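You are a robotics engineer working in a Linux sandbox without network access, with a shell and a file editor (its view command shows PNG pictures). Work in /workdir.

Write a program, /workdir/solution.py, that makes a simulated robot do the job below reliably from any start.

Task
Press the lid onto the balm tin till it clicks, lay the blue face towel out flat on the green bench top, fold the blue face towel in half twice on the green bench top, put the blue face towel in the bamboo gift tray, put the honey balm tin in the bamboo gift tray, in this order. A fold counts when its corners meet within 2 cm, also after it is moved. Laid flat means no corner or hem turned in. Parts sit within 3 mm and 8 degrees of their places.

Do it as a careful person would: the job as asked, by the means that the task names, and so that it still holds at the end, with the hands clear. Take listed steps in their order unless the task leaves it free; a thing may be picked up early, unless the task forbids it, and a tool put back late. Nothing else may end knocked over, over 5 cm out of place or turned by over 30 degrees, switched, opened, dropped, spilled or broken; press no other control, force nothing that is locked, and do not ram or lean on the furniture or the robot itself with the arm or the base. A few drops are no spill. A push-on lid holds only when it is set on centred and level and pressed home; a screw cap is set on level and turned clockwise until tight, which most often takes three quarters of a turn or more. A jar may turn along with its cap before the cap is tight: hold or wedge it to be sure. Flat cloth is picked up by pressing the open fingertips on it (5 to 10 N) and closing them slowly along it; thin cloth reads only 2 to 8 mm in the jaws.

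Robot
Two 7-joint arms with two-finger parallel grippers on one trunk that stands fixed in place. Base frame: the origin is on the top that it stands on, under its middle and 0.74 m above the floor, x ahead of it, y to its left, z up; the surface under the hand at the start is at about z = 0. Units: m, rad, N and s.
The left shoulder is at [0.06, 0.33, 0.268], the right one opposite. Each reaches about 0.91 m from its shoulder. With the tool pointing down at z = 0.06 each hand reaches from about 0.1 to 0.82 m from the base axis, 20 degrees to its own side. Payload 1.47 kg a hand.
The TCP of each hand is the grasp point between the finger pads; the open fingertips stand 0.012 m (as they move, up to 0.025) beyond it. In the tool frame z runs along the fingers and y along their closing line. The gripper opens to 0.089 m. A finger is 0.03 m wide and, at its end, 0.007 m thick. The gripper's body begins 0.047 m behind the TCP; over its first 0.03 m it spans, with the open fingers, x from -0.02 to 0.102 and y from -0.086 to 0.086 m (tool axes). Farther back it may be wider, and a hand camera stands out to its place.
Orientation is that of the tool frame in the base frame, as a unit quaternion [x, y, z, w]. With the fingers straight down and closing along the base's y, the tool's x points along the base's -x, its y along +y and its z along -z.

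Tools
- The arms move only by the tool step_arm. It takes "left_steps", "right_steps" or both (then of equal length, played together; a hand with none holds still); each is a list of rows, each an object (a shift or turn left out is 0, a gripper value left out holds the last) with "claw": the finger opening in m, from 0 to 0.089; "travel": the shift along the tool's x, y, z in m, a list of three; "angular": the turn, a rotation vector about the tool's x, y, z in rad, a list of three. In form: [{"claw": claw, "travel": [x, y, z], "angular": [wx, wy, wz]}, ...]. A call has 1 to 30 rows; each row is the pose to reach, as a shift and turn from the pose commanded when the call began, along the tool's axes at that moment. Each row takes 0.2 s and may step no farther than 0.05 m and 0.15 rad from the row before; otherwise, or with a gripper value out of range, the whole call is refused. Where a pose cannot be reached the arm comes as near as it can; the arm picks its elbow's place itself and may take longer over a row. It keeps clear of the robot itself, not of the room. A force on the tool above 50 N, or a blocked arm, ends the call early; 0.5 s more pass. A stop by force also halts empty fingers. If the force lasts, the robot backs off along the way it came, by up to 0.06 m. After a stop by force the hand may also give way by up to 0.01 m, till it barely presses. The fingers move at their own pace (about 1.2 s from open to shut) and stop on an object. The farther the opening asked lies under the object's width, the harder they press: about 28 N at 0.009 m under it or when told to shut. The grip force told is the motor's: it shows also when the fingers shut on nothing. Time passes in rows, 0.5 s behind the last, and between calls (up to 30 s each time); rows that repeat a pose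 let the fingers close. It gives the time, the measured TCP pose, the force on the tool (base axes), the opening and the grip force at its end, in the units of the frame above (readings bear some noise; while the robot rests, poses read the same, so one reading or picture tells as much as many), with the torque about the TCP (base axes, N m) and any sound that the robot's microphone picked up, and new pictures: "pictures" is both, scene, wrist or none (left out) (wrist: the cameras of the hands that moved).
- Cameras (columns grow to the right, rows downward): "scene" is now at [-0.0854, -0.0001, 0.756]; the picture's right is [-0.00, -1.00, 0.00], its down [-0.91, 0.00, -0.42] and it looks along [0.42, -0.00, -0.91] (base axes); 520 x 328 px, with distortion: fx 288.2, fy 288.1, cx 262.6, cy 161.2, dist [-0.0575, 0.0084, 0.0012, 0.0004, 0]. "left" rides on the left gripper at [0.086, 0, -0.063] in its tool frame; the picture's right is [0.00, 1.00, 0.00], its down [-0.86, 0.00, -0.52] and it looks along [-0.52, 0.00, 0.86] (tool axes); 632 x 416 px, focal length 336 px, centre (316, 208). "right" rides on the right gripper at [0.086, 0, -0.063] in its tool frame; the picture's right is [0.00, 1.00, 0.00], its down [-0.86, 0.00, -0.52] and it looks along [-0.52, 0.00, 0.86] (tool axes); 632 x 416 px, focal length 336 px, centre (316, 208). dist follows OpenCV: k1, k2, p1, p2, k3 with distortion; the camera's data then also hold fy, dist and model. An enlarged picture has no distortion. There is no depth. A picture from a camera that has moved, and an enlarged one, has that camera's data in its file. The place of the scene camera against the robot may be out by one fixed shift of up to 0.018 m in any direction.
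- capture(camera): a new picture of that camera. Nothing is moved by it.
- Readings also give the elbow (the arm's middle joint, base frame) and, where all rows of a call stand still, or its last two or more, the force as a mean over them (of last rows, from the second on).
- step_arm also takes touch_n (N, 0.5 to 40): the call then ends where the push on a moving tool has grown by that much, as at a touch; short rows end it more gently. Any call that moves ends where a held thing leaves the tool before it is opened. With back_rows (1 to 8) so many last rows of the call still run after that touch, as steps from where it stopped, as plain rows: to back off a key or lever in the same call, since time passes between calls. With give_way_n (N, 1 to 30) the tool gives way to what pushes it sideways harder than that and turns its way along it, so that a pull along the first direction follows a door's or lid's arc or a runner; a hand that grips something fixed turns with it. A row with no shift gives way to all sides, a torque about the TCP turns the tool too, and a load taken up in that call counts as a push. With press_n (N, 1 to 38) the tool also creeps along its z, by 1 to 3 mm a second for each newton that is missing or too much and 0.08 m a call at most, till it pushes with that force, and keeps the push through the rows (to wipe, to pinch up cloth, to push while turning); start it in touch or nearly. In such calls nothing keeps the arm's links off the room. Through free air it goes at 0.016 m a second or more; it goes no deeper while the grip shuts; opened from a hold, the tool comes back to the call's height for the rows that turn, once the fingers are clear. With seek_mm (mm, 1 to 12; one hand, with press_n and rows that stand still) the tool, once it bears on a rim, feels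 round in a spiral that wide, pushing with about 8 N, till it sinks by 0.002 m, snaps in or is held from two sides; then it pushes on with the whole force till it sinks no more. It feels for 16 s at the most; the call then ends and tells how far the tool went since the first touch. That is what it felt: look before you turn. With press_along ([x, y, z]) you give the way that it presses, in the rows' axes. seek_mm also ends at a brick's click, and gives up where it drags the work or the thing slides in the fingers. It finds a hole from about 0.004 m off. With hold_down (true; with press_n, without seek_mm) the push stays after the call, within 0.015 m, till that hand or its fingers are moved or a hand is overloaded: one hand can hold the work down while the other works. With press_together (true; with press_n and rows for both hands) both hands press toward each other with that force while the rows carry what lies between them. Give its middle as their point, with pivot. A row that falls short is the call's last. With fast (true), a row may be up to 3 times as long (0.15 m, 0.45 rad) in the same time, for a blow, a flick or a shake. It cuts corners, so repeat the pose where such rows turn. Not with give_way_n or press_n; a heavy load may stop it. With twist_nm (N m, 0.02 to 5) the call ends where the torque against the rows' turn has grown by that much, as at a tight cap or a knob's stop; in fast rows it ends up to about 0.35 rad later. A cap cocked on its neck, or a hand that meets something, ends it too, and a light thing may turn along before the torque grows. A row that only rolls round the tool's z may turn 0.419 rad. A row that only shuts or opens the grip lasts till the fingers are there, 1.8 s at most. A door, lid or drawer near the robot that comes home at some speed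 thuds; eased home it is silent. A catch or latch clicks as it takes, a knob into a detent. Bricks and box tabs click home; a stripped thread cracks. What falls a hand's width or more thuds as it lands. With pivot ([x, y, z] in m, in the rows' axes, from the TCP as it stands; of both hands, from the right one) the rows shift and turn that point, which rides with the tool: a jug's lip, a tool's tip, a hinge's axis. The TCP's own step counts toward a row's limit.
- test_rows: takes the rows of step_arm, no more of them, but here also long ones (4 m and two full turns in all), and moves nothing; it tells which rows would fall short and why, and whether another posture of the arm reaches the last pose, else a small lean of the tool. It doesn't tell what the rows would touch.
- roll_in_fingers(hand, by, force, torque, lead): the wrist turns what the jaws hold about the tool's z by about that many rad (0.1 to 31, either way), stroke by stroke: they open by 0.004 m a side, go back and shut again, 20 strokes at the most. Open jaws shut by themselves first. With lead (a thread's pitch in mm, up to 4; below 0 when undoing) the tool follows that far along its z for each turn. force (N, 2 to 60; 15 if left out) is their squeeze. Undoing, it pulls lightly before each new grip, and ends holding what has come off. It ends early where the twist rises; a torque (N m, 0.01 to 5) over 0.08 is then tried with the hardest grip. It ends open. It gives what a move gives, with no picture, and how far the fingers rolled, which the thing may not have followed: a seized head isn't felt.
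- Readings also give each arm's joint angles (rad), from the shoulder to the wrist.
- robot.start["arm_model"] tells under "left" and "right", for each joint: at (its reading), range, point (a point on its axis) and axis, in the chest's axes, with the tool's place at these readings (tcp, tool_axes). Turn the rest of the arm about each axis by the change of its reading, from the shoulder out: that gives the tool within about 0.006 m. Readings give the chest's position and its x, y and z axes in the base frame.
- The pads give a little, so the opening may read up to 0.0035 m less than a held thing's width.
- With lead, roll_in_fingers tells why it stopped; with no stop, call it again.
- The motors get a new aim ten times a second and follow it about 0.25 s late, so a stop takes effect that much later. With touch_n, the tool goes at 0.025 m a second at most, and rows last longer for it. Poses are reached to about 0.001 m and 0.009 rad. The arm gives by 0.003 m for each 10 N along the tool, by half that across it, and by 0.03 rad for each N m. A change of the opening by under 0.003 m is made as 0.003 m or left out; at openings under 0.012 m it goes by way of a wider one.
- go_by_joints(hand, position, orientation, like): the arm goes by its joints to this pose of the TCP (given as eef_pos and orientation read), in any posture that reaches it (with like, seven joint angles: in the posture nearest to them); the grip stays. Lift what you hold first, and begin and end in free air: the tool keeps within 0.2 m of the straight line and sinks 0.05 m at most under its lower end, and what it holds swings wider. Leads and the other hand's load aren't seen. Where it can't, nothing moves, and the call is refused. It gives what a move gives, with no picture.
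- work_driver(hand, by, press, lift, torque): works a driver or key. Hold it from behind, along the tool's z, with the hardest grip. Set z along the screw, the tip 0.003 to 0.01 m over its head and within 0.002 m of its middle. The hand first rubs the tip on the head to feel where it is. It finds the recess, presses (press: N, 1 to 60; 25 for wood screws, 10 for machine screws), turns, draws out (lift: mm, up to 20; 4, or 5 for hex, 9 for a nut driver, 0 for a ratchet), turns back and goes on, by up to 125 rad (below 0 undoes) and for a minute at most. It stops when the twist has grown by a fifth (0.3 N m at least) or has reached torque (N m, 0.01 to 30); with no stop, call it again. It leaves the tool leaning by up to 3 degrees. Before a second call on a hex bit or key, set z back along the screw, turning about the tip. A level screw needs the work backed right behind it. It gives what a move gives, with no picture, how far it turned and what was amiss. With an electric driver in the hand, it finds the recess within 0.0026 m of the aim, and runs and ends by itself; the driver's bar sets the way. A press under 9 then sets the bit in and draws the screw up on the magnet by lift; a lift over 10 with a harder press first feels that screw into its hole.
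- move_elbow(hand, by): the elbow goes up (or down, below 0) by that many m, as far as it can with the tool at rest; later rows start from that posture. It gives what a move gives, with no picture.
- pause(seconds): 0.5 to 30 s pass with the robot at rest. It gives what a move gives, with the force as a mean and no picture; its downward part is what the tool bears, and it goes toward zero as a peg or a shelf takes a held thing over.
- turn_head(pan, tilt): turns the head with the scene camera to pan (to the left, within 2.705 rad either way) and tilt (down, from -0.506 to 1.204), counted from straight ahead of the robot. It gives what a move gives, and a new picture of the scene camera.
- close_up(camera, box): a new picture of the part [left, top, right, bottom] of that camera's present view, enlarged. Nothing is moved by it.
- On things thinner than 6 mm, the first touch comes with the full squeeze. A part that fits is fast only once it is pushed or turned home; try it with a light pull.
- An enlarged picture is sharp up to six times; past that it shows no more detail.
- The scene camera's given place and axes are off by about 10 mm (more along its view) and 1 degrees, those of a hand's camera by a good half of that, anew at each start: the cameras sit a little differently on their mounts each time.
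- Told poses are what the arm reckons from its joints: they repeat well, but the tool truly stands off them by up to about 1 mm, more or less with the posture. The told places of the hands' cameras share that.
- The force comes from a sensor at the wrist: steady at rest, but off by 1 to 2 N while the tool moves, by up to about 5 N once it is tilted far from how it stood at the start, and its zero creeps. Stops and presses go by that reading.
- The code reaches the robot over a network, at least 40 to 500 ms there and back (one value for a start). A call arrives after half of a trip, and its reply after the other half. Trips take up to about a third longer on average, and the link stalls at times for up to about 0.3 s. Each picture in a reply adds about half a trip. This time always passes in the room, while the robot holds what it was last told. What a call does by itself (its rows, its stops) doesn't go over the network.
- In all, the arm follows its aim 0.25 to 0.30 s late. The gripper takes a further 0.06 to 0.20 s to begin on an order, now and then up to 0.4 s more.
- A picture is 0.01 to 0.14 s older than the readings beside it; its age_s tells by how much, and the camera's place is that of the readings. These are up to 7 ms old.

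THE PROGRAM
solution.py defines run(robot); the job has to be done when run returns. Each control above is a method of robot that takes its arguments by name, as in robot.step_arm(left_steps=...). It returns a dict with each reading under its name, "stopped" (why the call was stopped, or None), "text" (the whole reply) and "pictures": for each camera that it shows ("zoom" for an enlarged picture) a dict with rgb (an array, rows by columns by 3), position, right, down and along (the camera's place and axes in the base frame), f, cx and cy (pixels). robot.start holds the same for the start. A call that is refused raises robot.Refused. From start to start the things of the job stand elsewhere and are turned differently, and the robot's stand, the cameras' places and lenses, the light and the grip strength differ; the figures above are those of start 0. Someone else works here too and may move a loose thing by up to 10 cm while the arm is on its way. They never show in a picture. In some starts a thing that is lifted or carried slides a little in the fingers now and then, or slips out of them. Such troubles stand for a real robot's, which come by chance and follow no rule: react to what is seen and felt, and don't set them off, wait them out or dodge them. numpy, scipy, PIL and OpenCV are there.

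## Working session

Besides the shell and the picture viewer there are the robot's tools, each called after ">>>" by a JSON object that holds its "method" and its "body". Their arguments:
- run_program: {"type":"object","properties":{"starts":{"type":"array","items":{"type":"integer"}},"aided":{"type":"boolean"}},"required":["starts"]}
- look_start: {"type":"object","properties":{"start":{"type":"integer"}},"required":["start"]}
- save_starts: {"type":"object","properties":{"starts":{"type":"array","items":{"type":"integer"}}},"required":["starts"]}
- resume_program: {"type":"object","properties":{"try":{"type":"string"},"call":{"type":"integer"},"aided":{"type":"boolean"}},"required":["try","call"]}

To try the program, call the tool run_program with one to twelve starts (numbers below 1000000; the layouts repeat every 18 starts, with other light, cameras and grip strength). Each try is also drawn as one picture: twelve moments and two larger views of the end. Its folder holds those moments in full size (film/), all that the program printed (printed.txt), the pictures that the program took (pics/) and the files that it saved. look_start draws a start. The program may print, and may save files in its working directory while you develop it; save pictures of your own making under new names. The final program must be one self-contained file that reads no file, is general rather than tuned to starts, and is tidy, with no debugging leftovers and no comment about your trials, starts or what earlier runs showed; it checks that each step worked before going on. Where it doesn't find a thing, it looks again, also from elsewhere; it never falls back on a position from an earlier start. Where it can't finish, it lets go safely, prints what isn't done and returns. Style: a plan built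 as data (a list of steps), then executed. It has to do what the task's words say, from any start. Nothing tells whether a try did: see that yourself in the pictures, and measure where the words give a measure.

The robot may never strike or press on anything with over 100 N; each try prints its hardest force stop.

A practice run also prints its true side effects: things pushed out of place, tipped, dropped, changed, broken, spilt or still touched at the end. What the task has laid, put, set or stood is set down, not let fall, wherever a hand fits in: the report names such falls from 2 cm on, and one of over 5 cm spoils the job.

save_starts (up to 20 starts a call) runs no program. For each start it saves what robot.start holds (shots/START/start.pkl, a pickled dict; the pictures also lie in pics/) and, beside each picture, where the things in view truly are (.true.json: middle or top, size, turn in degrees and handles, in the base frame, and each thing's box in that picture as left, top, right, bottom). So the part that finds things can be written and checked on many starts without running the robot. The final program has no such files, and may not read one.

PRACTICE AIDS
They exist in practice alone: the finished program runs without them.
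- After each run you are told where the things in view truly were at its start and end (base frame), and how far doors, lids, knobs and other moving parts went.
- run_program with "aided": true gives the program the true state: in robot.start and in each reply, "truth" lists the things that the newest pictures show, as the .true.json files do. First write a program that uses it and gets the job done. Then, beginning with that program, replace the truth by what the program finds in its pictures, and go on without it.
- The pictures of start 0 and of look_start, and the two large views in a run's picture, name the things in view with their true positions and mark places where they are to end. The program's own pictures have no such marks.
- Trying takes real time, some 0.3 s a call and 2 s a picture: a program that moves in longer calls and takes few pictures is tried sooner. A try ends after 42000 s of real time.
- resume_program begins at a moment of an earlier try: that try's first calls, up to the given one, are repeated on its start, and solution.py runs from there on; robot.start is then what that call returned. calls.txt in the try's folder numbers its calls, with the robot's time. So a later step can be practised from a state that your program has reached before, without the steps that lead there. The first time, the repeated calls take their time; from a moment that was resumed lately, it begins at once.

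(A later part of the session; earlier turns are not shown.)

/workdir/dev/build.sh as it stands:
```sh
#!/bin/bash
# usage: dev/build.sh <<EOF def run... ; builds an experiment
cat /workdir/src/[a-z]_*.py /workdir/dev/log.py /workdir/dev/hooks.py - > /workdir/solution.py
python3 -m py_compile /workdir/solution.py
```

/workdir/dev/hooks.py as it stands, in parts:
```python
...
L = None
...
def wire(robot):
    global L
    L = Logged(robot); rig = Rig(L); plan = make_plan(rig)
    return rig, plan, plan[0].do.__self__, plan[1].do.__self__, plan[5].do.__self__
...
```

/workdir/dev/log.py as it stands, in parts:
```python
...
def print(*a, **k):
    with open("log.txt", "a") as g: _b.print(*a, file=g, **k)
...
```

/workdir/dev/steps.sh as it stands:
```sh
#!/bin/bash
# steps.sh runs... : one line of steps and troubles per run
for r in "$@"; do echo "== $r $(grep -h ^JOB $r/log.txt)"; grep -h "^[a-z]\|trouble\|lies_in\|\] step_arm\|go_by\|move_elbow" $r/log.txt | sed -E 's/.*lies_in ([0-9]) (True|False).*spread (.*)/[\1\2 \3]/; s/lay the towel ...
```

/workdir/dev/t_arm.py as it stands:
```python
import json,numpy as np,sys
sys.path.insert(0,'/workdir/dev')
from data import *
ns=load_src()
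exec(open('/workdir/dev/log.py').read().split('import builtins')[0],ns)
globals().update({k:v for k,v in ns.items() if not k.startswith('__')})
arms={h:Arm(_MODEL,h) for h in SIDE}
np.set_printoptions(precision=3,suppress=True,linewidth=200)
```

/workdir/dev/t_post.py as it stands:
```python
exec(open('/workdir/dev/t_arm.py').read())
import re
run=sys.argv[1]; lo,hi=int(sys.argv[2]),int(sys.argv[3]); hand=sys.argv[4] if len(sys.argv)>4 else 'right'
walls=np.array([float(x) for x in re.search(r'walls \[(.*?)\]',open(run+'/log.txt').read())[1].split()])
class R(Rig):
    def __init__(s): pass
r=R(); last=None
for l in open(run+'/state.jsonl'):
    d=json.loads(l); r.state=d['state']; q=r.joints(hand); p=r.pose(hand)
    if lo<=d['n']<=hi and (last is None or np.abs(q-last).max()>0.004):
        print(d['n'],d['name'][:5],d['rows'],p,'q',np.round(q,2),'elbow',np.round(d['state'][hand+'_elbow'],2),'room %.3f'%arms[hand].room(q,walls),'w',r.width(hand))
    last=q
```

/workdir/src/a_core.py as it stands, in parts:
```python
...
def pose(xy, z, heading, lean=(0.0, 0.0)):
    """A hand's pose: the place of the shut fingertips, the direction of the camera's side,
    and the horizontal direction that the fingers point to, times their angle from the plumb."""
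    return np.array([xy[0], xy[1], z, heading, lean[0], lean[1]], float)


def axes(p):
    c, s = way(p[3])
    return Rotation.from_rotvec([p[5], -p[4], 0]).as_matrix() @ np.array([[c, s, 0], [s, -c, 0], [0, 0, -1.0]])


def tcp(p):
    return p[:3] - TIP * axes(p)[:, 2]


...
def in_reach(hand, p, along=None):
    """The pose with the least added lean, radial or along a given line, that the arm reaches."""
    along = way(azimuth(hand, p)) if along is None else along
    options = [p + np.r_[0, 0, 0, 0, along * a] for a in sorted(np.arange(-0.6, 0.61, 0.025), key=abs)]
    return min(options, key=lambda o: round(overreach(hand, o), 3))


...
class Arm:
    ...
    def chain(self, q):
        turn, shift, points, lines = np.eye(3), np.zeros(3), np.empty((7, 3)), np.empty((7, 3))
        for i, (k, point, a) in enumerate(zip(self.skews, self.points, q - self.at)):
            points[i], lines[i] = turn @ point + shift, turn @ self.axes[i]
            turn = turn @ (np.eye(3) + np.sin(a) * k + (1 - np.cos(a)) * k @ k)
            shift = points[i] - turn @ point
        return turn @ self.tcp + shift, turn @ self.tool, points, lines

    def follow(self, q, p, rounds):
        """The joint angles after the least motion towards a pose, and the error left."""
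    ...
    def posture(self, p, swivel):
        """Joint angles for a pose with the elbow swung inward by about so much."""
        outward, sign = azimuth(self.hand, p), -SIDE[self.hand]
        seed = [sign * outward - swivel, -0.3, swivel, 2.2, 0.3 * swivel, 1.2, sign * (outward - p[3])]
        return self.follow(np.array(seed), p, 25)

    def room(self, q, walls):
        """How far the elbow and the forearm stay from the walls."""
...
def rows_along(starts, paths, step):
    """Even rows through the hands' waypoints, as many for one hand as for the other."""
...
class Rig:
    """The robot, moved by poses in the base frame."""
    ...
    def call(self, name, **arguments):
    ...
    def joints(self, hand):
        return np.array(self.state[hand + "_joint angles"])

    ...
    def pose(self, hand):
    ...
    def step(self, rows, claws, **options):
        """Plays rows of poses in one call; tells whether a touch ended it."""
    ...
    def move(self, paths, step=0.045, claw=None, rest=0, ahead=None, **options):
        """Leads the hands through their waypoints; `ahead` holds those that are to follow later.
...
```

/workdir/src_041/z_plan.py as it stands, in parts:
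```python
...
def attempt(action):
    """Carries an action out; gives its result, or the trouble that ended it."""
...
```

```bash
cd /workdir && dev/steps.sh runs/042* | sed -E 's/( gbj)+/ gbj/g; s/ +\[[0-9]+\] step_arm//g; s/the commanded pose[^!]*//g' | cut -c1-1100; python3 dev/folds.py runs/042*
```

```text
== runs/042_start72 JOB 
 gbj stand cover press  ['heard: snap'] aside L gbj [1False 0.550] L [1False 0.666] L !the towel's corner is not where it showed [1False 0.666] L gbj [1False 0.655] L gbj [1False 0.624] L [1False 0.830] L [1False 0.858] L [1True 1.007] F1 [2True 0.507] F2 [4False 0.274] [2False 0.282] [1False 0.285] L gbj [1False 0.581] 
== runs/042_start74 JOB 
 gbj stand cover press  ['heard: snap'] aside L gbj [1False 0.464] L gbj [1True 0.986] F1 [2True 0.506] F2 [4True 0.260] P gbj PT clear 
== runs/042_start75 JOB 
 gbj stand cover press  ['heard: snap'] aside L gbj [1False 0.438] L gbj [1False 0.998] L [1True 1.007] F1 gbj [2True 0.510] F2 gbj [4False 0.267] [2False 0.274] [1False 0.278] L gbj [1False 0.520] L gbj !the right arm would come too near to a wall gbj !the right arm would come too near to a wall !the right arm would come too near to a wall [1True 0.992] F1 gbj [2True 0.508] F2 [4False 0.272] [2False 0.279] [1False 0.283] L gbj [1False 0.568] L gbj [1True 1.005] 
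== runs/042_start76 JOB 
 gbj !step_arm was refused: row 1 steps farther than a row can; nothing moved  ['the right wrist leant on something, up to 9 N']  ['the right wrist leant on something, up to 9 N'] stand cover !the left hand holds neither tin nor lid cover press  ['heard: snap'] aside L gbj stopped in row 2 (right hand): the held thing left the tool; 
== runs/042_start77 JOB 
 gbj stand cover press  ['heard: snap'] aside L gbj [1False 0.464] L gbj [1True 0.997] F1 gbj  ['the right forearm leant on something, up to 11 N'] [2True 0.503] F2 gbj [4False 0.269] [2False 0.276] [1False 0.279] L gbj [1False 0.574] L gbj [1True 1.008] F1 gbj [2True 0.506] F2 [4False 0.270] [2False 0.277] [1False 0.280] L gbj [1False 0.423] L    [313] move_elbow stopped (right hand): the arm was blocked; !the right arm would come too near to a wall stopped in row 1 (right hand): the force on the tool changed by as much as was asked; !the right arm would come too near to a wall    [323] move_elbow  ['the right forearm leant on something, up to 22 N']    [324] move_elbow  ['the right forearm leant on something, up to 22 N']    [325] move_elbow  ['the right forearm leant on something, up to 22 N']    [326] move_elbow  ['the right forearm leant on something, up to 22 N'] !the right arm would come too near to a wall L    [327] move_elbow  ['the right forearm leant on something, up to 22 N']    [328] move_elbow  ['the right forearm leant on something, up to 22 N']    [329] move_elbow  ['
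== runs/042_start80 JOB 
 gbj stand cover  ["left hand out of reach, approached as far as the arm can: row 9 (row 9: the arm would meet the robot's body; short by 0.008 m and  !a hand fell short  ["left hand out of reach, approached as far as the arm can: row 2 (row 2: the arm would meet the robot's body; short by 0.015 m and  !a hand fell short cover  ["left hand out of reach, approached as far as the arm can: row 4 (row 4: the arm would meet the robot's body; short by 0.015 m and  !a hand fell short  ["left hand out of reach, approached as far as the arm can: row 1 (row 1: the arm would meet the robot's body; short by 0.004 m and  !a hand fell short cover press  ['heard: snap'] aside L  ['left hand out of reach, approached as far as the arm can: row 18 (row 18: the arm would meet the other arm; short by 0.009 m and 0 !a hand fell short [1False 0.302] L [1False 0.205] L gbj [1False 0.258] L [1False 0.265] L gbj [1False 0.305] L !the towel's corner is not where it showed [1False 0.307] L gbj [1False 0.575] L [1False 0.997] L [1True 1.021] F1 [2True 0.507] F2 [4False 0.270] [2False 0.277] [1False 0.280] 
== runs/042_start81 JOB 
 gbj stand cover press  ['heard: snap'] aside L gbj [1False 0.432] L [1True 0.992] F1 gbj [2True 0.507] F2 [4False 0.267] [2False 0.273] [1False 0.277] L gbj [1False 0.565] L [1True 1.004] F1 gbj [2True 0.508] F2 [4False 0.265] [2False 0.272] [1False 0.275] L gbj [1False 0.561] L gbj [1True 1.005] 
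== runs/042_start82 JOB 
 gbj stand cover press  ['heard: snap'] aside L gbj [1False 0.394] L gbj !the right arm would come too near to a wall !the right arm would come too near to a wall !the right arm would come too near to a wall L !the right arm would come too near to a wall !the right arm would come too near to a wall !the right arm would come too near to a wall L !the right arm would come too near to a wall !the right arm would come too near to a wall !the right arm would come too near to a wall L !the right arm would come too near to a wall !the right arm would come too near to a wall !the right arm would come too near to a wall L !the right arm would come too near to a wall !the right arm would come too near to a wall !the right arm would come too near to a wall L !the right arm would come too near to a wall !the right arm would come too near to a wall !the right arm would come too near to a wall L !the right arm would come too near to a wall !the right arm would come too near to a wall !the right arm would come too near to a wall L !the right arm would come too near to a wall !the right arm would co
== runs/042_start84 JOB 
 gbj stand cover press  ['heard: snap'] aside L gbj [1False 0.356] L gbj [1False 0.907] L gbj !the right arm would come too near to a wall gbj stopped in row 21 (right hand): the arm was blocked (forearm on something outside); !stopped in row 21 (right hand): the arm was blocked (forearm on something outside); !the right arm would come too near to a wall [1True 1.015] F1 gbj [2True 0.508] F2 [4False 0.268] [2False 0.276] [1False 0.279] L gbj [1False 0.455] L gbj [1False 0.330] L gbj [1False 0.572] L gbj [1False 0.992] L gbj [1True 1.020] F1 gbj [2True 0.509] F2 [4False 0.267] [2False 0.273] [1False 0.276] L gbj stopped in row 23 (right hand):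 the held thing left the tool; !stopped in row 23 (right hand): the held thing left the tool; 
== runs/042_start85 JOB 
 gbj stand cover press  ['heard: snap'] aside L gbj [1False 0.448] L [1False 0.597] L [1True 1.005] F1 [2True 0.506] F2 [4False 0.265] [2False 0.273] [1False 0.276] L [1False 0.434] L gbj [1False 0.595] L stopped in row 4 (left hand): the held thing left the tool; !stopped in row 9 (right hand): the held thing left the tool; 
== runs/042_start86 JOB 
 gbj stand cover press  ['heard: snap'] aside L gbj    [85] move_elbow stopped (right hand): the arm was blocked (forearm on something outside); !the right arm would come too near to a wall !the right arm would come too near to a wall !the right arm would come too near to a wall L !the right arm would come too near to a wall !the right arm would come too near to a wall !the right arm would come too near to a wall L !the right arm would come too near to a wall !the right arm would come too near to a wall !the right arm would come too near to a wall L !the right arm would come too near to a wall !the right arm would come too near to a wall !the right arm would come too near to a wall L !the right arm would come too near to a wall !the right arm would come too near to a wall !the right arm would come too near to a wall L !the right arm would come too near to a wall !the right arm would come too near to a wall !the right arm would come too near to a wall L !the right arm would come too near to a wall !the right arm would come too near to a wall !the right arm would come too near to a wal
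== runs/042_start87 JOB 
 gbj stand cover press  ['heard: snap'] aside aside L gbj [1False 0.499] L [1True 1.006] F1 gbj [2True 0.507] F2 [4False 0.268] [2False 0.276] [1False 0.279] L gbj !the towel's corner is not where it showed [1False 0.407] L gbj [1False 0.395] L gbj [1False 0.428] L gbj [1False 0.365] L gbj !the towel's corner is not where it showed [1False 0.424] L gbj [1False 0.319] L gbj [1False 0.533] 
== runs/042_start72
  fold1 True [('0.0051', '16.0'), ('0.0038', '24.6')] A-B ( -5   2 z21) D-C ( -1   9 z10) B [574.  32.] C [ 584. -387.] [('0.144 0.419 0.149 0.418', '0.0042')]
  lies4  False [('0.0061', '13.7')] A ( -2   0 z15) D ( -4 -16 z20) C (  5 -44 z19) Bz 3 max 45 [('0.149 0.223 0.155 0.218', '0.0072')]
== runs/042_start74
  fold1 True [('0.0047', '17.3'), ('0.0043', '27.6')] A-B ( -3   1 z12) D-C ( -3   3 z17) B [582.  82.] C [ 604. -332.] [('0.147 0.417 0.145 0.419', '0.0035')]
  lies4  True [('0.0097', '27.4')] A ( -4   2 z10) D ( -1  -7 z17) C (  6 -17 z22) Bz 5 max 21 [('0.151 0.208 0.151 0.21 ', '0.0086')]
  packed True [('0.0148', '25.5')] A ( -8  17 z 9) D ( -3   4 z19) C (  4  -2 z25) Bz 8 max 22 
  end    True [('0.0148', '25.5')] A ( -8  17 z 9) D ( -3   4 z19) C (  4  -2 z24) Bz 8 max 22 
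== runs/042_start75
  fold1 True [('0.004', '11.0'), ('0.0048', '18.3')] A-B (-11   7 z14) D-C (  3   9 z15) B [572. 100.] C [ 573. -317.] [('0.147 0.421 0.146 0.419', '0.0116')]
  lies4  False [('0.0048', '27.5')] A (-11   6 z13) D ( -4 -17 z15) C ( -6 -32 z30) Bz 5 max 38 [('0.145 0.222 0.149 0.22 ', '0.0090')]
  fold1 True [('0.006', '15.1'), ('0.0048', '18.6')] A-B ( -9   5 z11) D-C (  1   8 z18) B [565.  94.] C [ 559. -321.] [('0.148 0.419 0.145 0.418', '0.0070')]
  lies4  False [('0.0056', '17.6')] A (-10   4 z10) D ( -1 -12 z15) C (  2 -34 z24) Bz 5 max 40 [('0.147 0.222 0.154 0.217', '0.0074')]
== runs/042_start76
  fold1 True [('0.0041', '28.1'), ('0.0065', '5.4')] A-B ( -2   0 z13) D-C ( -2   4 z16) B [582. 107.] C [ 592. -311.] [('0.147 0.416 0.148 0.419', '0.0035')]
  lies4  True [('0.0101', '26.3')] A ( -2   1 z10) D (  1  -6 z15) C (  6 -17 z19) Bz 5 max 20 [('0.153 0.205 0.152 0.209', '0.0090')]
  packed True [('0.0149', '27.4')] A ( -6  14 z11) D (  0   4 z18) C (  6  -4 z23) Bz 8 max 22 
  end    True [('0.0149', '27.4')] A ( -6  14 z11) D (  0   4 z18) C (  6  -4 z23) Bz 8 max 22 
== runs/042_start77
  fold1 True [('0.0044', '7.5'), ('0.0048', '27.8')] A-B (  0   5 z12) D-C (  2   8 z14) B [580. 101.] C [ 594. -316.] [('0.144 0.418 0.146 0.419', '0.0035')]
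  lies4  False [('0.0064', '17.1')] A ( -1   5 z 9) D (  5 -10 z14) C ( 14 -30 z19) Bz 3 max 38 [('0.158 0.22  0.15  0.208', '0.0150')]
  fold1 True [('0.0037', '27.5'), ('0.0044', '27.4')] A-B ( -2   4 z11) D-C (  2   6 z18) B [580. 102.] C [ 582. -316.] [('0.145 0.421 0.147 0.418', '0.0046')]
  lies4  False [('0.0076', '7.0')] A ( -1   3 z 9) D ( -2 -16 z15) C (  4 -38 z20) Bz 3 max 41 [('0.148 0.224 0.149 0.22 ', '0.0068')]
== runs/042_start80
  fold1 True [('0.006', '6.9'), ('0.0044', '28.0')] A-B ( -1  -1 z14) D-C (  3   5 z16) B [ 505. -104.] C [ 505. -523.] [('0.146 0.416 0.147 0.421', '0.0042')]
  lies4  False [('0.0072', '9.0')] A ( -1   0 z12) D (  0 -23 z18) C (  4 -41 z22) Bz 6 max 41 [('0.145 0.222 0.152 0.219', '0.0050')]
== runs/042_start81
  fold1 True [('0.0032', '27.8'), ('0.0043', '27.4')] A-B (  0   3 z12) D-C (  1   3 z21) B [579.  46.] C [ 576. -369.] [('0.146 0.418 0.147 0.42 ', '0.0046')]
  lies4  False [('0.0124', '25.3')] A ( -1   3 z10) D (  3 -14 z14) C (  5 -24 z21) Bz 4 max 28 [('0.151 0.217 0.148 0.216', '0.0087')]
  fold1 True [('0.0043', '8.8'), ('0.0065', '4.6')] A-B ( -1   8 z13) D-C (  1  10 z20) B [579.  38.] C [ 580. -379.] [('0.145 0.424 0.147 0.418', '0.0046')]
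  lies4  False [('0.0049', '27.6')] A ( -2   6 z10) D (  0 -15 z15) C (  0 -28 z24) Bz 4 max 34 [('0.144 0.222 0.147 0.217', '0.0040')]
== runs/042_start82
== runs/042_start84
  fold1 True [('0.0072', '3.7'), ('0.0045', '27.4')] A-B ( -1  -1 z20) D-C (  0  -2 z16) B [526. 145.] C [ 506. -270.] [('0.145 0.42  0.148 0.419', '0.0039')]
  lies4  False [('0.0112', '26.5')] A (  1  -1 z14) D (  0 -10 z22) C (  1 -40 z23) Bz 3 max 40 [('0.145 0.22  0.153 0.216', '0.0057')]
  fold1 True [('0.0048', '18.4'), ('0.0045', '28.0')] A-B ( -2  -3 z19) D-C (  3   1 z17) B [543. 152.] C [ 542. -266.] [('0.145 0.418 0.149 0.421', '0.0026')]
  lies4  False [('0.0104', '27.6')] A (  0  -2 z15) D (  6 -15 z19) C (  8 -27 z24) Bz 4 max 28 [('0.152 0.214 0.15  0.215', '0.0092')]
== runs/042_start85
  fold1 True [('0.0051', '19.5'), ('0.0048', '17.8')] A-B ( -5   1 z11) D-C (  2   7 z16) B [584. -40.] C [ 580. -459.] [('0.148 0.417 0.146 0.417', '0.0065')]
  lies4  False [('0.0058', '19.0')] A ( -5   2 z 9) D (  3 -13 z14) C (  1 -34 z19) Bz 3 max 36 [('0.145 0.221 0.153 0.212', '0.0055')]
  fold1 False [('0.0045', '27.2'), ('0.0045', '27.7')] A-B ( -2   2 z14) D-C (  2   5 z17) B [612. -51.] C [ 574. -465.] [('0.143 0.414 0.146 0.421', '0.0034')]
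== runs/042_start86
== runs/042_start87
  fold1 True [('0.0045', '17.3'), ('0.0045', '27.3')] A-B (  0  -4 z13) D-C ( -4  -1 z18) B [538. 135.] C [ 533. -281.] [('0.147 0.417 0.147 0.42 ', '0.0055')]
  lies4  False [('0.0064', '16.8')] A ( -1  -4 z11) D ( -3  -8 z17) C (  5 -40 z20) Bz 5 max 40 [('0.149 0.217 0.155 0.215', '0.0069')]
```

```bash
cd /workdir && python3 dev/t_post.py runs/042_start76 0 8 | cut -c1-190; echo; python3 dev/t_post.py runs/042_start86 76 88 | cut -c1-190; echo; python3 dev/t_post.py runs/042_start75 88 112 | cut -c1-190;  python3 - <<'EOF'
import json,numpy as np
for run,lo,hi in (('runs/042_start76',0,5),('runs/042_start86',78,86),('runs/042_start75',92,99)):
    for l in open(run+'/state.jsonl'):
        d=json.loads(l)
        if lo<=d['n']<=hi and d['name']!='step_arm': print(run,d['n'],d['name'],np.round(d['opts'].get('like',d['opts'].get('by',0)),2))
EOF
```

```text
0 start 0 [ 0.556 -0.087  0.325  3.142  0.     0.   ] q [ 0.06  0.31  0.5   1.34 -0.15  1.53 -2.59] elbow [ 0.19 -0.3   0.53] room 0.077 w 0.0888
1 go_by 0 [ 0.555 -0.087  0.325  3.142  0.     0.002] q [-0.21  0.38  0.88  1.34 -0.29  1.55 -2.5 ] elbow [ 0.2  -0.32  0.53] room 0.061 w 0.0888
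2 go_by 0 [ 0.556 -0.087  0.325  3.142  0.     0.002] q [-0.34  0.47  1.11  1.33 -0.41  1.59 -2.43] elbow [ 0.22 -0.34  0.52] room 0.051 w 0.0888
3 go_by 0 [ 0.514 -0.125  0.451  3.124  0.149  0.101] q [-0.96  0.07  1.44  1.36 -0.05  1.6  -2.66] elbow [ 0.12 -0.32  0.56] room 0.048 w 0.0888
4 go_by 0 [ 0.507 -0.125  0.45   3.116  0.147  0.076] q [-1.17 -0.05  1.54  1.37  0.07  1.61 -2.73] elbow [ 0.1  -0.3   0.56] room 0.070 w 0.0888
6 step_ 9 [ 0.331 -0.25   0.309  2.396  0.003  0.001] q [-0.75 -0.93  0.62  2.29  0.49  1.67 -2.7 ] elbow [-0.07 -0.16  0.48] room 0.190 w 0.0888
8 step_ 20 [ 0.361 -0.299  0.3    0.1    0.004  0.004] q [-1.45 -1.24  0.76  2.22  0.78  1.94 -0.92] elbow [ 0.06 -0.06  0.4 ] room 0.180 w 0.0888

76 step_ 13 [ 0.232 -0.233  0.083 -0.332 -0.213  0.074] q [ 0.05 -0.7   0.33  2.95  0.39  1.08  0.4 ] elbow [-0.09 -0.32  0.52] room 0.094 w 0.08
78 go_by 0 [ 0.233 -0.234  0.083 -0.332 -0.213  0.074] q [ 0.4  -0.67 -0.06  2.96  0.13  1.02  0.61] elbow [-0.07 -0.39  0.53] room 0.027 w 0.08
79 step_ 5 [ 0.22  -0.226  0.02  -0.362 -0.188  0.073] q [ 0.46 -0.48 -0.02  3.08  0.21  0.7   0.62] elbow [-0.02 -0.37  0.55] room 0.046 w 0.08
80 step_ 8 [ 0.215 -0.224 -0.006 -0.362 -0.189  0.071] q [ 0.51 -0.35 -0.03  3.1   0.28  0.54  0.59] elbow [ 0.02 -0.36  0.56] room 0.063 w 0.08
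81 step_ 4 [ 0.22  -0.224  0.003 -0.36  -0.177  0.069] q [ 0.48 -0.39 -0.02  3.1   0.25  0.58  0.61] elbow [ 0.01 -0.36  0.56] room 0.058 w 0.04
82 step_ 1 [ 0.219 -0.224  0.004 -0.362 -0.181  0.068] q [ 0.48 -0.4  -0.02  3.1   0.25  0.59  0.61] elbow [ 0.   -0.36  0.56] room 0.057 w 0.0067
84 step_ 1 [ 0.218 -0.225  0.04  -0.362 -0.181  0.068] q [ 0.44 -0.61  0.    3.08  0.19  0.81  0.66] elbow [-0.05 -0.38  0.54] room 0.035 w 0.0067
85 move_ 0 [ 0.217 -0.225  0.039 -0.364 -0.186  0.065] q [ 0.68 -0.62 -0.32  3.08 -0.07  0.8   0.84] elbow [-0.03 -0.43  0.53] room -0.007 w 0.0067
86 move_ 0 [ 0.217 -0.225  0.04  -0.364 -0.186  0.065] q [ 0.68 -0.62 -0.32  3.08 -0.07  0.8   0.84] elbow [-0.03 -0.42  0.53] room -0.007 w 0.0067

88 go_by 0 [ 0.266 -0.338  0.264  1.568 -0.003 -0.006] q [-0.74 -1.11  0.41  2.58  0.36  1.63 -2.1 ] elbow [-0.1  -0.15  0.44] room 0.119 w 0.0072
89 step_ 9 [ 0.433 -0.336  0.123  1.574 -0.003  0.006] q [-1.05 -0.38  1.01  2.49  0.42  0.91 -1.92] elbow [ 0.06 -0.23  0.55] room 0.103 w 0.0072
90 go_by 0 [ 0.433 -0.336  0.123  1.574 -0.003  0.003] q [-0.56 -0.24  0.53  2.51  0.17  0.85 -1.72] elbow [ 0.05 -0.29  0.56] room 0.065 w 0.0072
91 go_by 0 [ 0.432 -0.336  0.123  1.574 -0.003  0.003] q [-0.12 -0.21  0.1   2.51  0.03  0.84 -1.61] elbow [ 0.05 -0.32  0.56] room 0.034 w 0.0072
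92 step_ 6 [ 0.535 -0.336  0.014  1.574 -0.003  0.003] q [-0.11  0.33  0.09  2.22 -0.05  0.59 -1.55] elbow [ 0.2  -0.34  0.53] room 0.017 w 0.0072
95 step_ 3 [ 0.535 -0.337  0.085  1.571  0.001  0.004] q [-0.12  0.18  0.11  2.19 -0.02  0.77 -1.57] elbow [ 0.16 -0.34  0.55] room 0.021 w 0.0204
97 go_by 0 [ 0.535 -0.337  0.085  1.571  0.     0.003] q [-0.54  0.21  0.54  2.18 -0.15  0.78 -1.48] elbow [ 0.16 -0.36  0.55] room -0.003 w 0.0204
98 go_by 0 [ 0.532 -0.335  0.08   1.576 -0.008 -0.003] q [-0.64  0.23  0.65  2.19 -0.2   0.78 -1.44] elbow [ 0.17 -0.37  0.54] room -0.011 w 0.0204
99 go_by 0 [ 0.536 -0.336  0.084  1.572 -0.004  0.001] q [-2.07 -0.42  2.    2.16  0.52  0.87 -1.96] elbow [ 0.17 -0.23  0.53] room 0.106 w 0.0204
100 go_by 0 [ 0.535 -0.337  0.085  1.572 -0.001  0.001] q [-2.03 -0.46  1.95  2.15  0.56  0.89 -1.99] elbow [ 0.17 -0.22  0.52] room 0.109 w 0.0204
101 step_ 15 [ 0.429 -0.104  0.368  0.002  0.35  -0.002] q [-0.97 -1.09  0.87  2.    0.85  1.56 -0.14] elbow [-0.04 -0.1   0.43] room 0.282 w 0.0888
103 go_by 0 [ 0.43  -0.103  0.368  0.004  0.348  0.001] q [-0.61 -0.76  0.85  2.04  0.5   1.31  0.13] elbow [-0.06 -0.2   0.5 ] room 0.174 w 0.0888
104 go_by 0 [ 0.429 -0.103  0.368  0.004  0.352  0.001] q [-0.15 -0.52  0.61  2.06  0.15  1.19  0.41] elbow [-0.04 -0.28  0.54] room 0.084 w 0.0888
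105 step_ 21 [ 0.535 -0.317  0.085  2.078 -0.    -0.004] q [-0.08  0.18  0.11  2.18 -0.04  0.78 -2.02] elbow [ 0.16 -0.33  0.55] room 0.026 w 0.0648
109 go_by 0 [ 0.535 -0.316  0.085  2.078  0.001 -0.005] q [-0.51  0.21  0.56  2.19 -0.17  0.78 -1.92] elbow [ 0.16 -0.36  0.55] room 0.002 w 0.0648
110 go_by 0 [ 0.53  -0.314  0.079  2.085 -0.016 -0.016] q [-0.68  0.25  0.74  2.18 -0.26  0.8  -1.86] elbow [ 0.17 -0.37  0.54] room -0.012 w 0.0648
111 go_by 0 [ 0.535 -0.317  0.085  2.078 -0.001 -0.006] q [-2.02 -0.42  2.    2.16  0.5   0.86 -2.41] elbow [ 0.16 -0.23  0.53] room 0.124 w 0.0648
112 go_by 0 [ 0.534 -0.316  0.085  2.081 -0.    -0.004] q [-1.97 -0.47  1.93  2.16  0.57  0.89 -2.46] elbow [ 0.16 -0.21  0.52] room 0.128 w 0.0648
runs/042_start76 0 start 0
runs/042_start76 1 go_by_joints [-0.22  0.39  0.9   1.33 -0.3   1.56 -2.5 ]
runs/042_start76 2 go_by_joints [-0.35  0.48  1.12  1.33 -0.43  1.59 -2.42]
runs/042_start76 3 go_by_joints [-1.85 -0.51  1.95  1.32  0.47  1.61 -2.98]
runs/042_start76 4 go_by_joints [-1.86 -0.51  1.96  1.32  0.46  1.61 -2.97]
runs/042_start86 78 go_by_joints [ 0.39 -0.67 -0.04  2.96  0.13  1.02  0.61]
runs/042_start86 85 move_elbow -0.02
runs/042_start86 86 move_elbow 0.02
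runs/042_start75 97 go_by_joints [-0.57  0.22  0.56  2.18 -0.16  0.78 -1.47]
runs/042_start75 98 go_by_joints [-1.02  0.36  1.05  2.17 -0.41  0.83 -1.29]
runs/042_start75 99 go_by_joints [-2.09 -0.4   2.03  2.16  0.48  0.86 -1.94]
```

```bash
cd /workdir && sed -n '1,4p;76,80p' runs/042_start86/calls.txt | cut -c1-420; ls runs/042_start86; ls -la runs/042_start86/calls.txt
```

```text
1 1.6 s go_by_joints
2 2.9 s go_by_joints
3 5.4 s step_arm
4 5.6 s capture
76 144.9 s step_arm
77 145.0 s capture
78 146.6 s go_by_joints
79 148.3 s step_arm
80 150.5 s step_arm
calls.txt
film
film.png
log.txt
pics
printed.txt
solution.py
state.jsonl
truth.jsonl
-rw-r--r-- 1 agent agent 4160 Jan  1  1970 runs/042_start86/calls.txt
```

```bash
cd /workdir && cat >> dev/hooks.py <<'EOF'
def _rows_before(rig, rows, *a, **k): rig._q0 = {h: rig.joints(h).tolist() for h in rows}
def _log_rows(old):
    def new(rig, rows, *a, **k):
        _rows_before(rig, rows)
        try: return old(rig, rows, *a, **k)
        finally:
            with open("rows.jsonl", "a") as g: g.write(_json.dumps({"n": L.n, "touch": "touch_n" in k, "q0": rig._q0, "q1": {h: rig.joints(h).tolist() for h in rows}, "rows": {h: np.round(v, 4).tolist() for h, v in rows.items()}}) + "\n")
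    return new
Rig.step = _log_rows(Rig.step)
EOF
dev/build.sh <<'EOF'
def run(robot):
    r, plan, b, t, w = wire(robot)
    import os
    rng = np.random.default_rng(os.getpid())
    r.ease_posture = lambda *a: None
    r.walls = np.array([0.69, -0.79]); arm = r.arms["right"]
    r.move({"left": pose((0.3, 0.4), 0.3, 3.0)})
    r.move({"right": pose((0.35, -0.3), 0.3, 1.5)})
    for i in range(32):
        here = r.pose("right")
        if i % 3 == 0:
            q, e = arm.posture(here, rng.uniform(-0.2, 1.3))
            if e < 0.002 and here[2] > 0.16: attempt(lambda: r.call("go_by_joints", hand="right", position=tcp(here).tolist(), like=q.tolist(), orientation=Rotation.from_matrix(axes(here)).as_quat().tolist()))
        xy = rng.uniform((0.22, -0.42), (0.55, 0.0))
        goal = in_reach("right", pose(xy, rng.choice([0.08, 0.08, 0.25, 0.4]), rng.uniform(-0.5, 2.0), rng.uniform(-0.2, 0.2, 2)))
        rows = rows_along({"right": r.pose("right")}, {"right": [goal]}, 0.04)["right"]
        for k in range(0, len(rows), 4):
            attempt(lambda: r.step({"right": rows[k:k + 4]}, {"right": None}))
    _b.print(L.alarms[:3])
EOF
```

```text
(no output)
```

>>> {"method": "run_program", "body": {"starts": [6,24], "aided": true}}

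```text
start 6: the program ran to its end; ended at 148 s after 94 calls; force stops 0; side effects: none; picture: runs/043_start6/film.png
truly, at the start (base frame, m): balm tin lid middle [0.065, 0.177, 0.006], turned -65.0 degrees; blue face towel middle [0.399, -0.428, 0.021], its own corners [[0.403, -0.318, 0.02], [0.484, -0.372, 0.003], [0.468, -0.394, 0.016], [0.244, -0.464, 0.003]], 27% lying open; green bench top top [0.315, -0.195, 0.0], turned -90.0 degrees; bamboo gift tray inside top [0.475, 0.096, 0.005], turned -4.0 degrees; honey balm tin middle [0.29, -0.011, 0.021], turned -138.0 degrees; bamboo gift tray middle [0.475, 0.096, 0.014], turned -4.0 degrees; balm board middle [0.241, 0.071, 0.005], turned -78.0 degrees
truly, at the end (base frame, m): balm tin lid middle [0.065, 0.177, 0.006], turned -65.0 degrees; blue face towel middle [0.399, -0.428, 0.021], its own corners [[0.403, -0.318, 0.02], [0.484, -0.372, 0.003], [0.468, -0.394, 0.016], [0.244, -0.464, 0.003]], 27% lying open; green bench top top [0.315, -0.195, 0.0], turned -90.0 degrees; bamboo gift tray inside top [0.475, 0.096, 0.005], turned -4.0 degrees; honey balm tin middle [0.29, -0.011, 0.021], turned -138.0 degrees; bamboo gift tray middle [0.475, 0.096, 0.014], turned -4.0 degrees; balm board middle [0.241, 0.071, 0.005], turned -78.0 degrees
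[]

start 24: the program ran to its end; ended at 164 s after 96 calls; force stops 0; side effects: none; picture: runs/043_start24/film.png
truly, at the start (base frame, m): balm tin lid middle [0.065, 0.177, 0.006], turned -65.0 degrees; blue face towel middle [0.399, -0.428, 0.021], its own corners [[0.403, -0.318, 0.02], [0.484, -0.372, 0.003], [0.468, -0.394, 0.016], [0.244, -0.464, 0.003]], 27% lying open; green bench top top [0.315, -0.195, 0.0], turned -90.0 degrees; bamboo gift tray inside top [0.475, 0.096, 0.005], turned -4.0 degrees; honey balm tin middle [0.29, -0.011, 0.021], turned -138.0 degrees; bamboo gift tray middle [0.475, 0.096, 0.014], turned -4.0 degrees; balm board middle [0.241, 0.071, 0.005], turned -78.0 degrees
truly, at the end (base frame, m): balm tin lid middle [0.065, 0.177, 0.006], turned -65.0 degrees; blue face towel middle [0.399, -0.428, 0.021], its own corners [[0.403, -0.318, 0.02], [0.484, -0.372, 0.003], [0.468, -0.394, 0.016], [0.244, -0.464, 0.003]], 27% lying open; green bench top top [0.315, -0.195, 0.0], turned -90.0 degrees; bamboo gift tray inside top [0.475, 0.096, 0.005], turned -4.0 degrees; honey balm tin middle [0.29, -0.011, 0.021], turned -138.0 degrees; bamboo gift tray middle [0.475, 0.096, 0.014], turned -4.0 degrees; balm board middle [0.241, 0.071, 0.005], turned -78.0 degrees
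[]
```

```bash
cd /workdir && cat > dev/t_null.py <<'EOF'
exec(open('/workdir/dev/t_arm.py').read())
arm=arms['right']
def null(q):
    place,tool,points,lines=arm.chain(q)
    J=np.vstack([np.cross(lines,place-points).T,lines.T]); n=np.linalg.svd(J)[2][-1]
    # sign: elbow moves inward
    e0=points[3]; e1=arm.chain(q+1e-3*n)[2][3]; w=points[4]-points[0]
    return n*np.sign(np.cross(w,e0-points[0])@(e1-e0))*-1
D=[]
for run in sys.argv[1:]:
    for l in open(run+'/rows.jsonl'):
        d=json.loads(l)
        if 'right' not in d['rows'] or d['touch']: continue
        q0,q1=np.array(d['q0']['right']),np.array(d['q1']['right']); rows=np.array(d['rows']['right'])
        q=q0
        for p in rows: q,e=arm.follow(q,p,4)
        n=null(q); D.append((q0,q1,q,n,(q1-q)@n,len(rows),arm.room(q,[2,-0.49]),arm.room(q1,[2,-0.49])))
if __name__=='__main__':
    dr=np.array([d[4] for d in D]); print(len(D),'drift pct',np.percentile(dr,[1,5,25,50,75,95,99]))
    for d in sorted(D,key=lambda d:-abs(d[4]))[:22]: print(np.round(d[0],2),np.round(d[1],2),'drift %.3f rows %d room %.3f real %.3f'%d[4:])
EOF
python3 dev/t_null.py runs/043*
```

```text
175 drift pct [-0.07  -0.036 -0.009 -0.     0.011  0.03   0.063]
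[-1.65 -0.71  1.8   2.07  0.88  1.21  0.09] [-0.83 -0.82  0.99  2.55  0.79  1.25 -0.21] drift 0.101 rows 4 room 0.199 real 0.200
[ 0.28 -0.13 -0.29  2.54 -0.04  0.91 -0.22] [ 0.5  -0.22 -0.13  2.42 -0.04  1.06  0.2 ] drift -0.096 rows 4 room 0.022 real 0.018
[ 0.5  -0.12  0.06  2.64 -0.08  0.44  0.41] [ 0.55 -0.26 -0.11  2.27 -0.08  1.1  -0.08] drift -0.076 rows 4 room 0.020 real 0.015
[ 0.23 -0.29 -0.25  2.76 -0.34  0.56 -0.14] [ 0.39 -0.29 -0.36  2.74 -0.34  0.61 -0.59] drift -0.069 rows 4 room -0.002 real -0.006
[-0.22 -0.05  0.4   1.94  0.02  1.34  0.54] [-0.16 -0.31  0.54  1.96  0.12  1.58  0.65] drift 0.063 rows 4 room 0.061 real 0.065
[ 0.59  0.04 -0.52  2.36  0.16  0.89 -0.44] [ 0.72  0.38 -0.49  1.95  0.35  1.03  0.13] drift 0.062 rows 4 room 0.106 real 0.111
[ 0.68 -0.02  0.18  2.44  0.16  0.88  0.55] [ 0.6  -0.49 -0.04  2.89  0.08  0.78  0.11] drift -0.060 rows 4 room -0.011 real -0.016
[ 0.82  0.03 -0.05  2.39  0.1   0.77 -0.24] [ 0.71 -0.36 -0.27  2.58 -0.04  0.9  -0.66] drift -0.056 rows 4 room -0.010 real -0.013
[ 0.19 -0.1   0.37  1.57  0.07  1.74 -1.21] [ 0.1  -0.53  0.32  1.94  0.31  1.71 -0.85] drift 0.045 rows 4 room 0.034 real 0.038
[ 0.13 -0.23  0.41  2.35  0.17  0.86  0.16] [ 0.14 -0.57  0.41  2.78  0.3   0.85  0.26] drift 0.044 rows 4 room 0.037 real 0.042
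[-0.05 -0.7   0.09  3.07  0.22  0.61 -0.36] [-0.27 -0.04  0.32  2.49 -0.04  0.65  0.36] drift -0.043 rows 4 room 0.032 real 0.031
[ 0.02 -0.55  0.4   2.32  0.35  1.37 -1.12] [-0.08 -0.09  0.57  2.29  0.2   1.04 -0.73] drift -0.041 rows 4 room 0.063 real 0.062
[-0.    0.06  0.45  2.36  0.08  0.8  -0.37] [ 0.13 -0.58  0.34  2.93  0.28  0.77 -0.88] drift -0.041 rows 4 room 0.041 real 0.036
[-1.05 -0.07  0.95  1.93  0.14  1.46 -1.91] [-0.97 -0.28  1.04  2.19  0.33  1.26 -1.37] drift -0.040 rows 4 room 0.102 real 0.098
[-0.97 -0.28  1.04  2.19  0.33  1.26 -1.37] [-0.98 -0.44  1.28  2.33  0.55  1.11 -0.8 ] drift 0.040 rows 4 room 0.148 real 0.154
[-0.11 -0.35  0.37  2.54  0.17  0.9   0.23] [ 0.12 -0.71  0.39  2.58  0.35  1.17  0.07] drift 0.035 rows 4 room 0.034 real 0.037
[ 0.69  0.03 -0.3   2.42 -0.01  0.65 -1.25] [ 0.68 -0.34 -0.26  2.33 -0.22  1.08 -0.62] drift -0.034 rows 4 room -0.004 real -0.008
[-0.26  0.08  0.32  2.34 -0.13  0.72  0.55] [-0.11 -0.35  0.37  2.54  0.17  0.9   0.23] drift -0.032 rows 4 room 0.055 real 0.053
[ 0.17 -0.02  0.33  1.47  0.06  1.84 -1.37] [ 0.14 -0.79  0.22  2.14  0.34  1.66 -1.34] drift 0.032 rows 4 room 0.015 real 0.018
[ 0.67 -0.54  0.05  2.99 -0.03  0.5  -0.12] [ 0.64 -0.04 -0.28  2.48  0.19  0.74 -0.57] drift 0.031 rows 4 room 0.041 real 0.041
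[ 0.17 -0.43  0.01  2.83 -0.12  0.84 -1.11] [ 0.17 -0.93  0.03  2.72 -0.05  1.37 -1.12] drift 0.029 rows 4 room -0.010 real -0.006
[-0.08 -0.09  0.57  2.29  0.2   1.04 -0.73] [-0.06  0.2   0.56  2.2   0.01  0.94 -0.47] drift 0.028 rows 2 room 0.057 real 0.058
```

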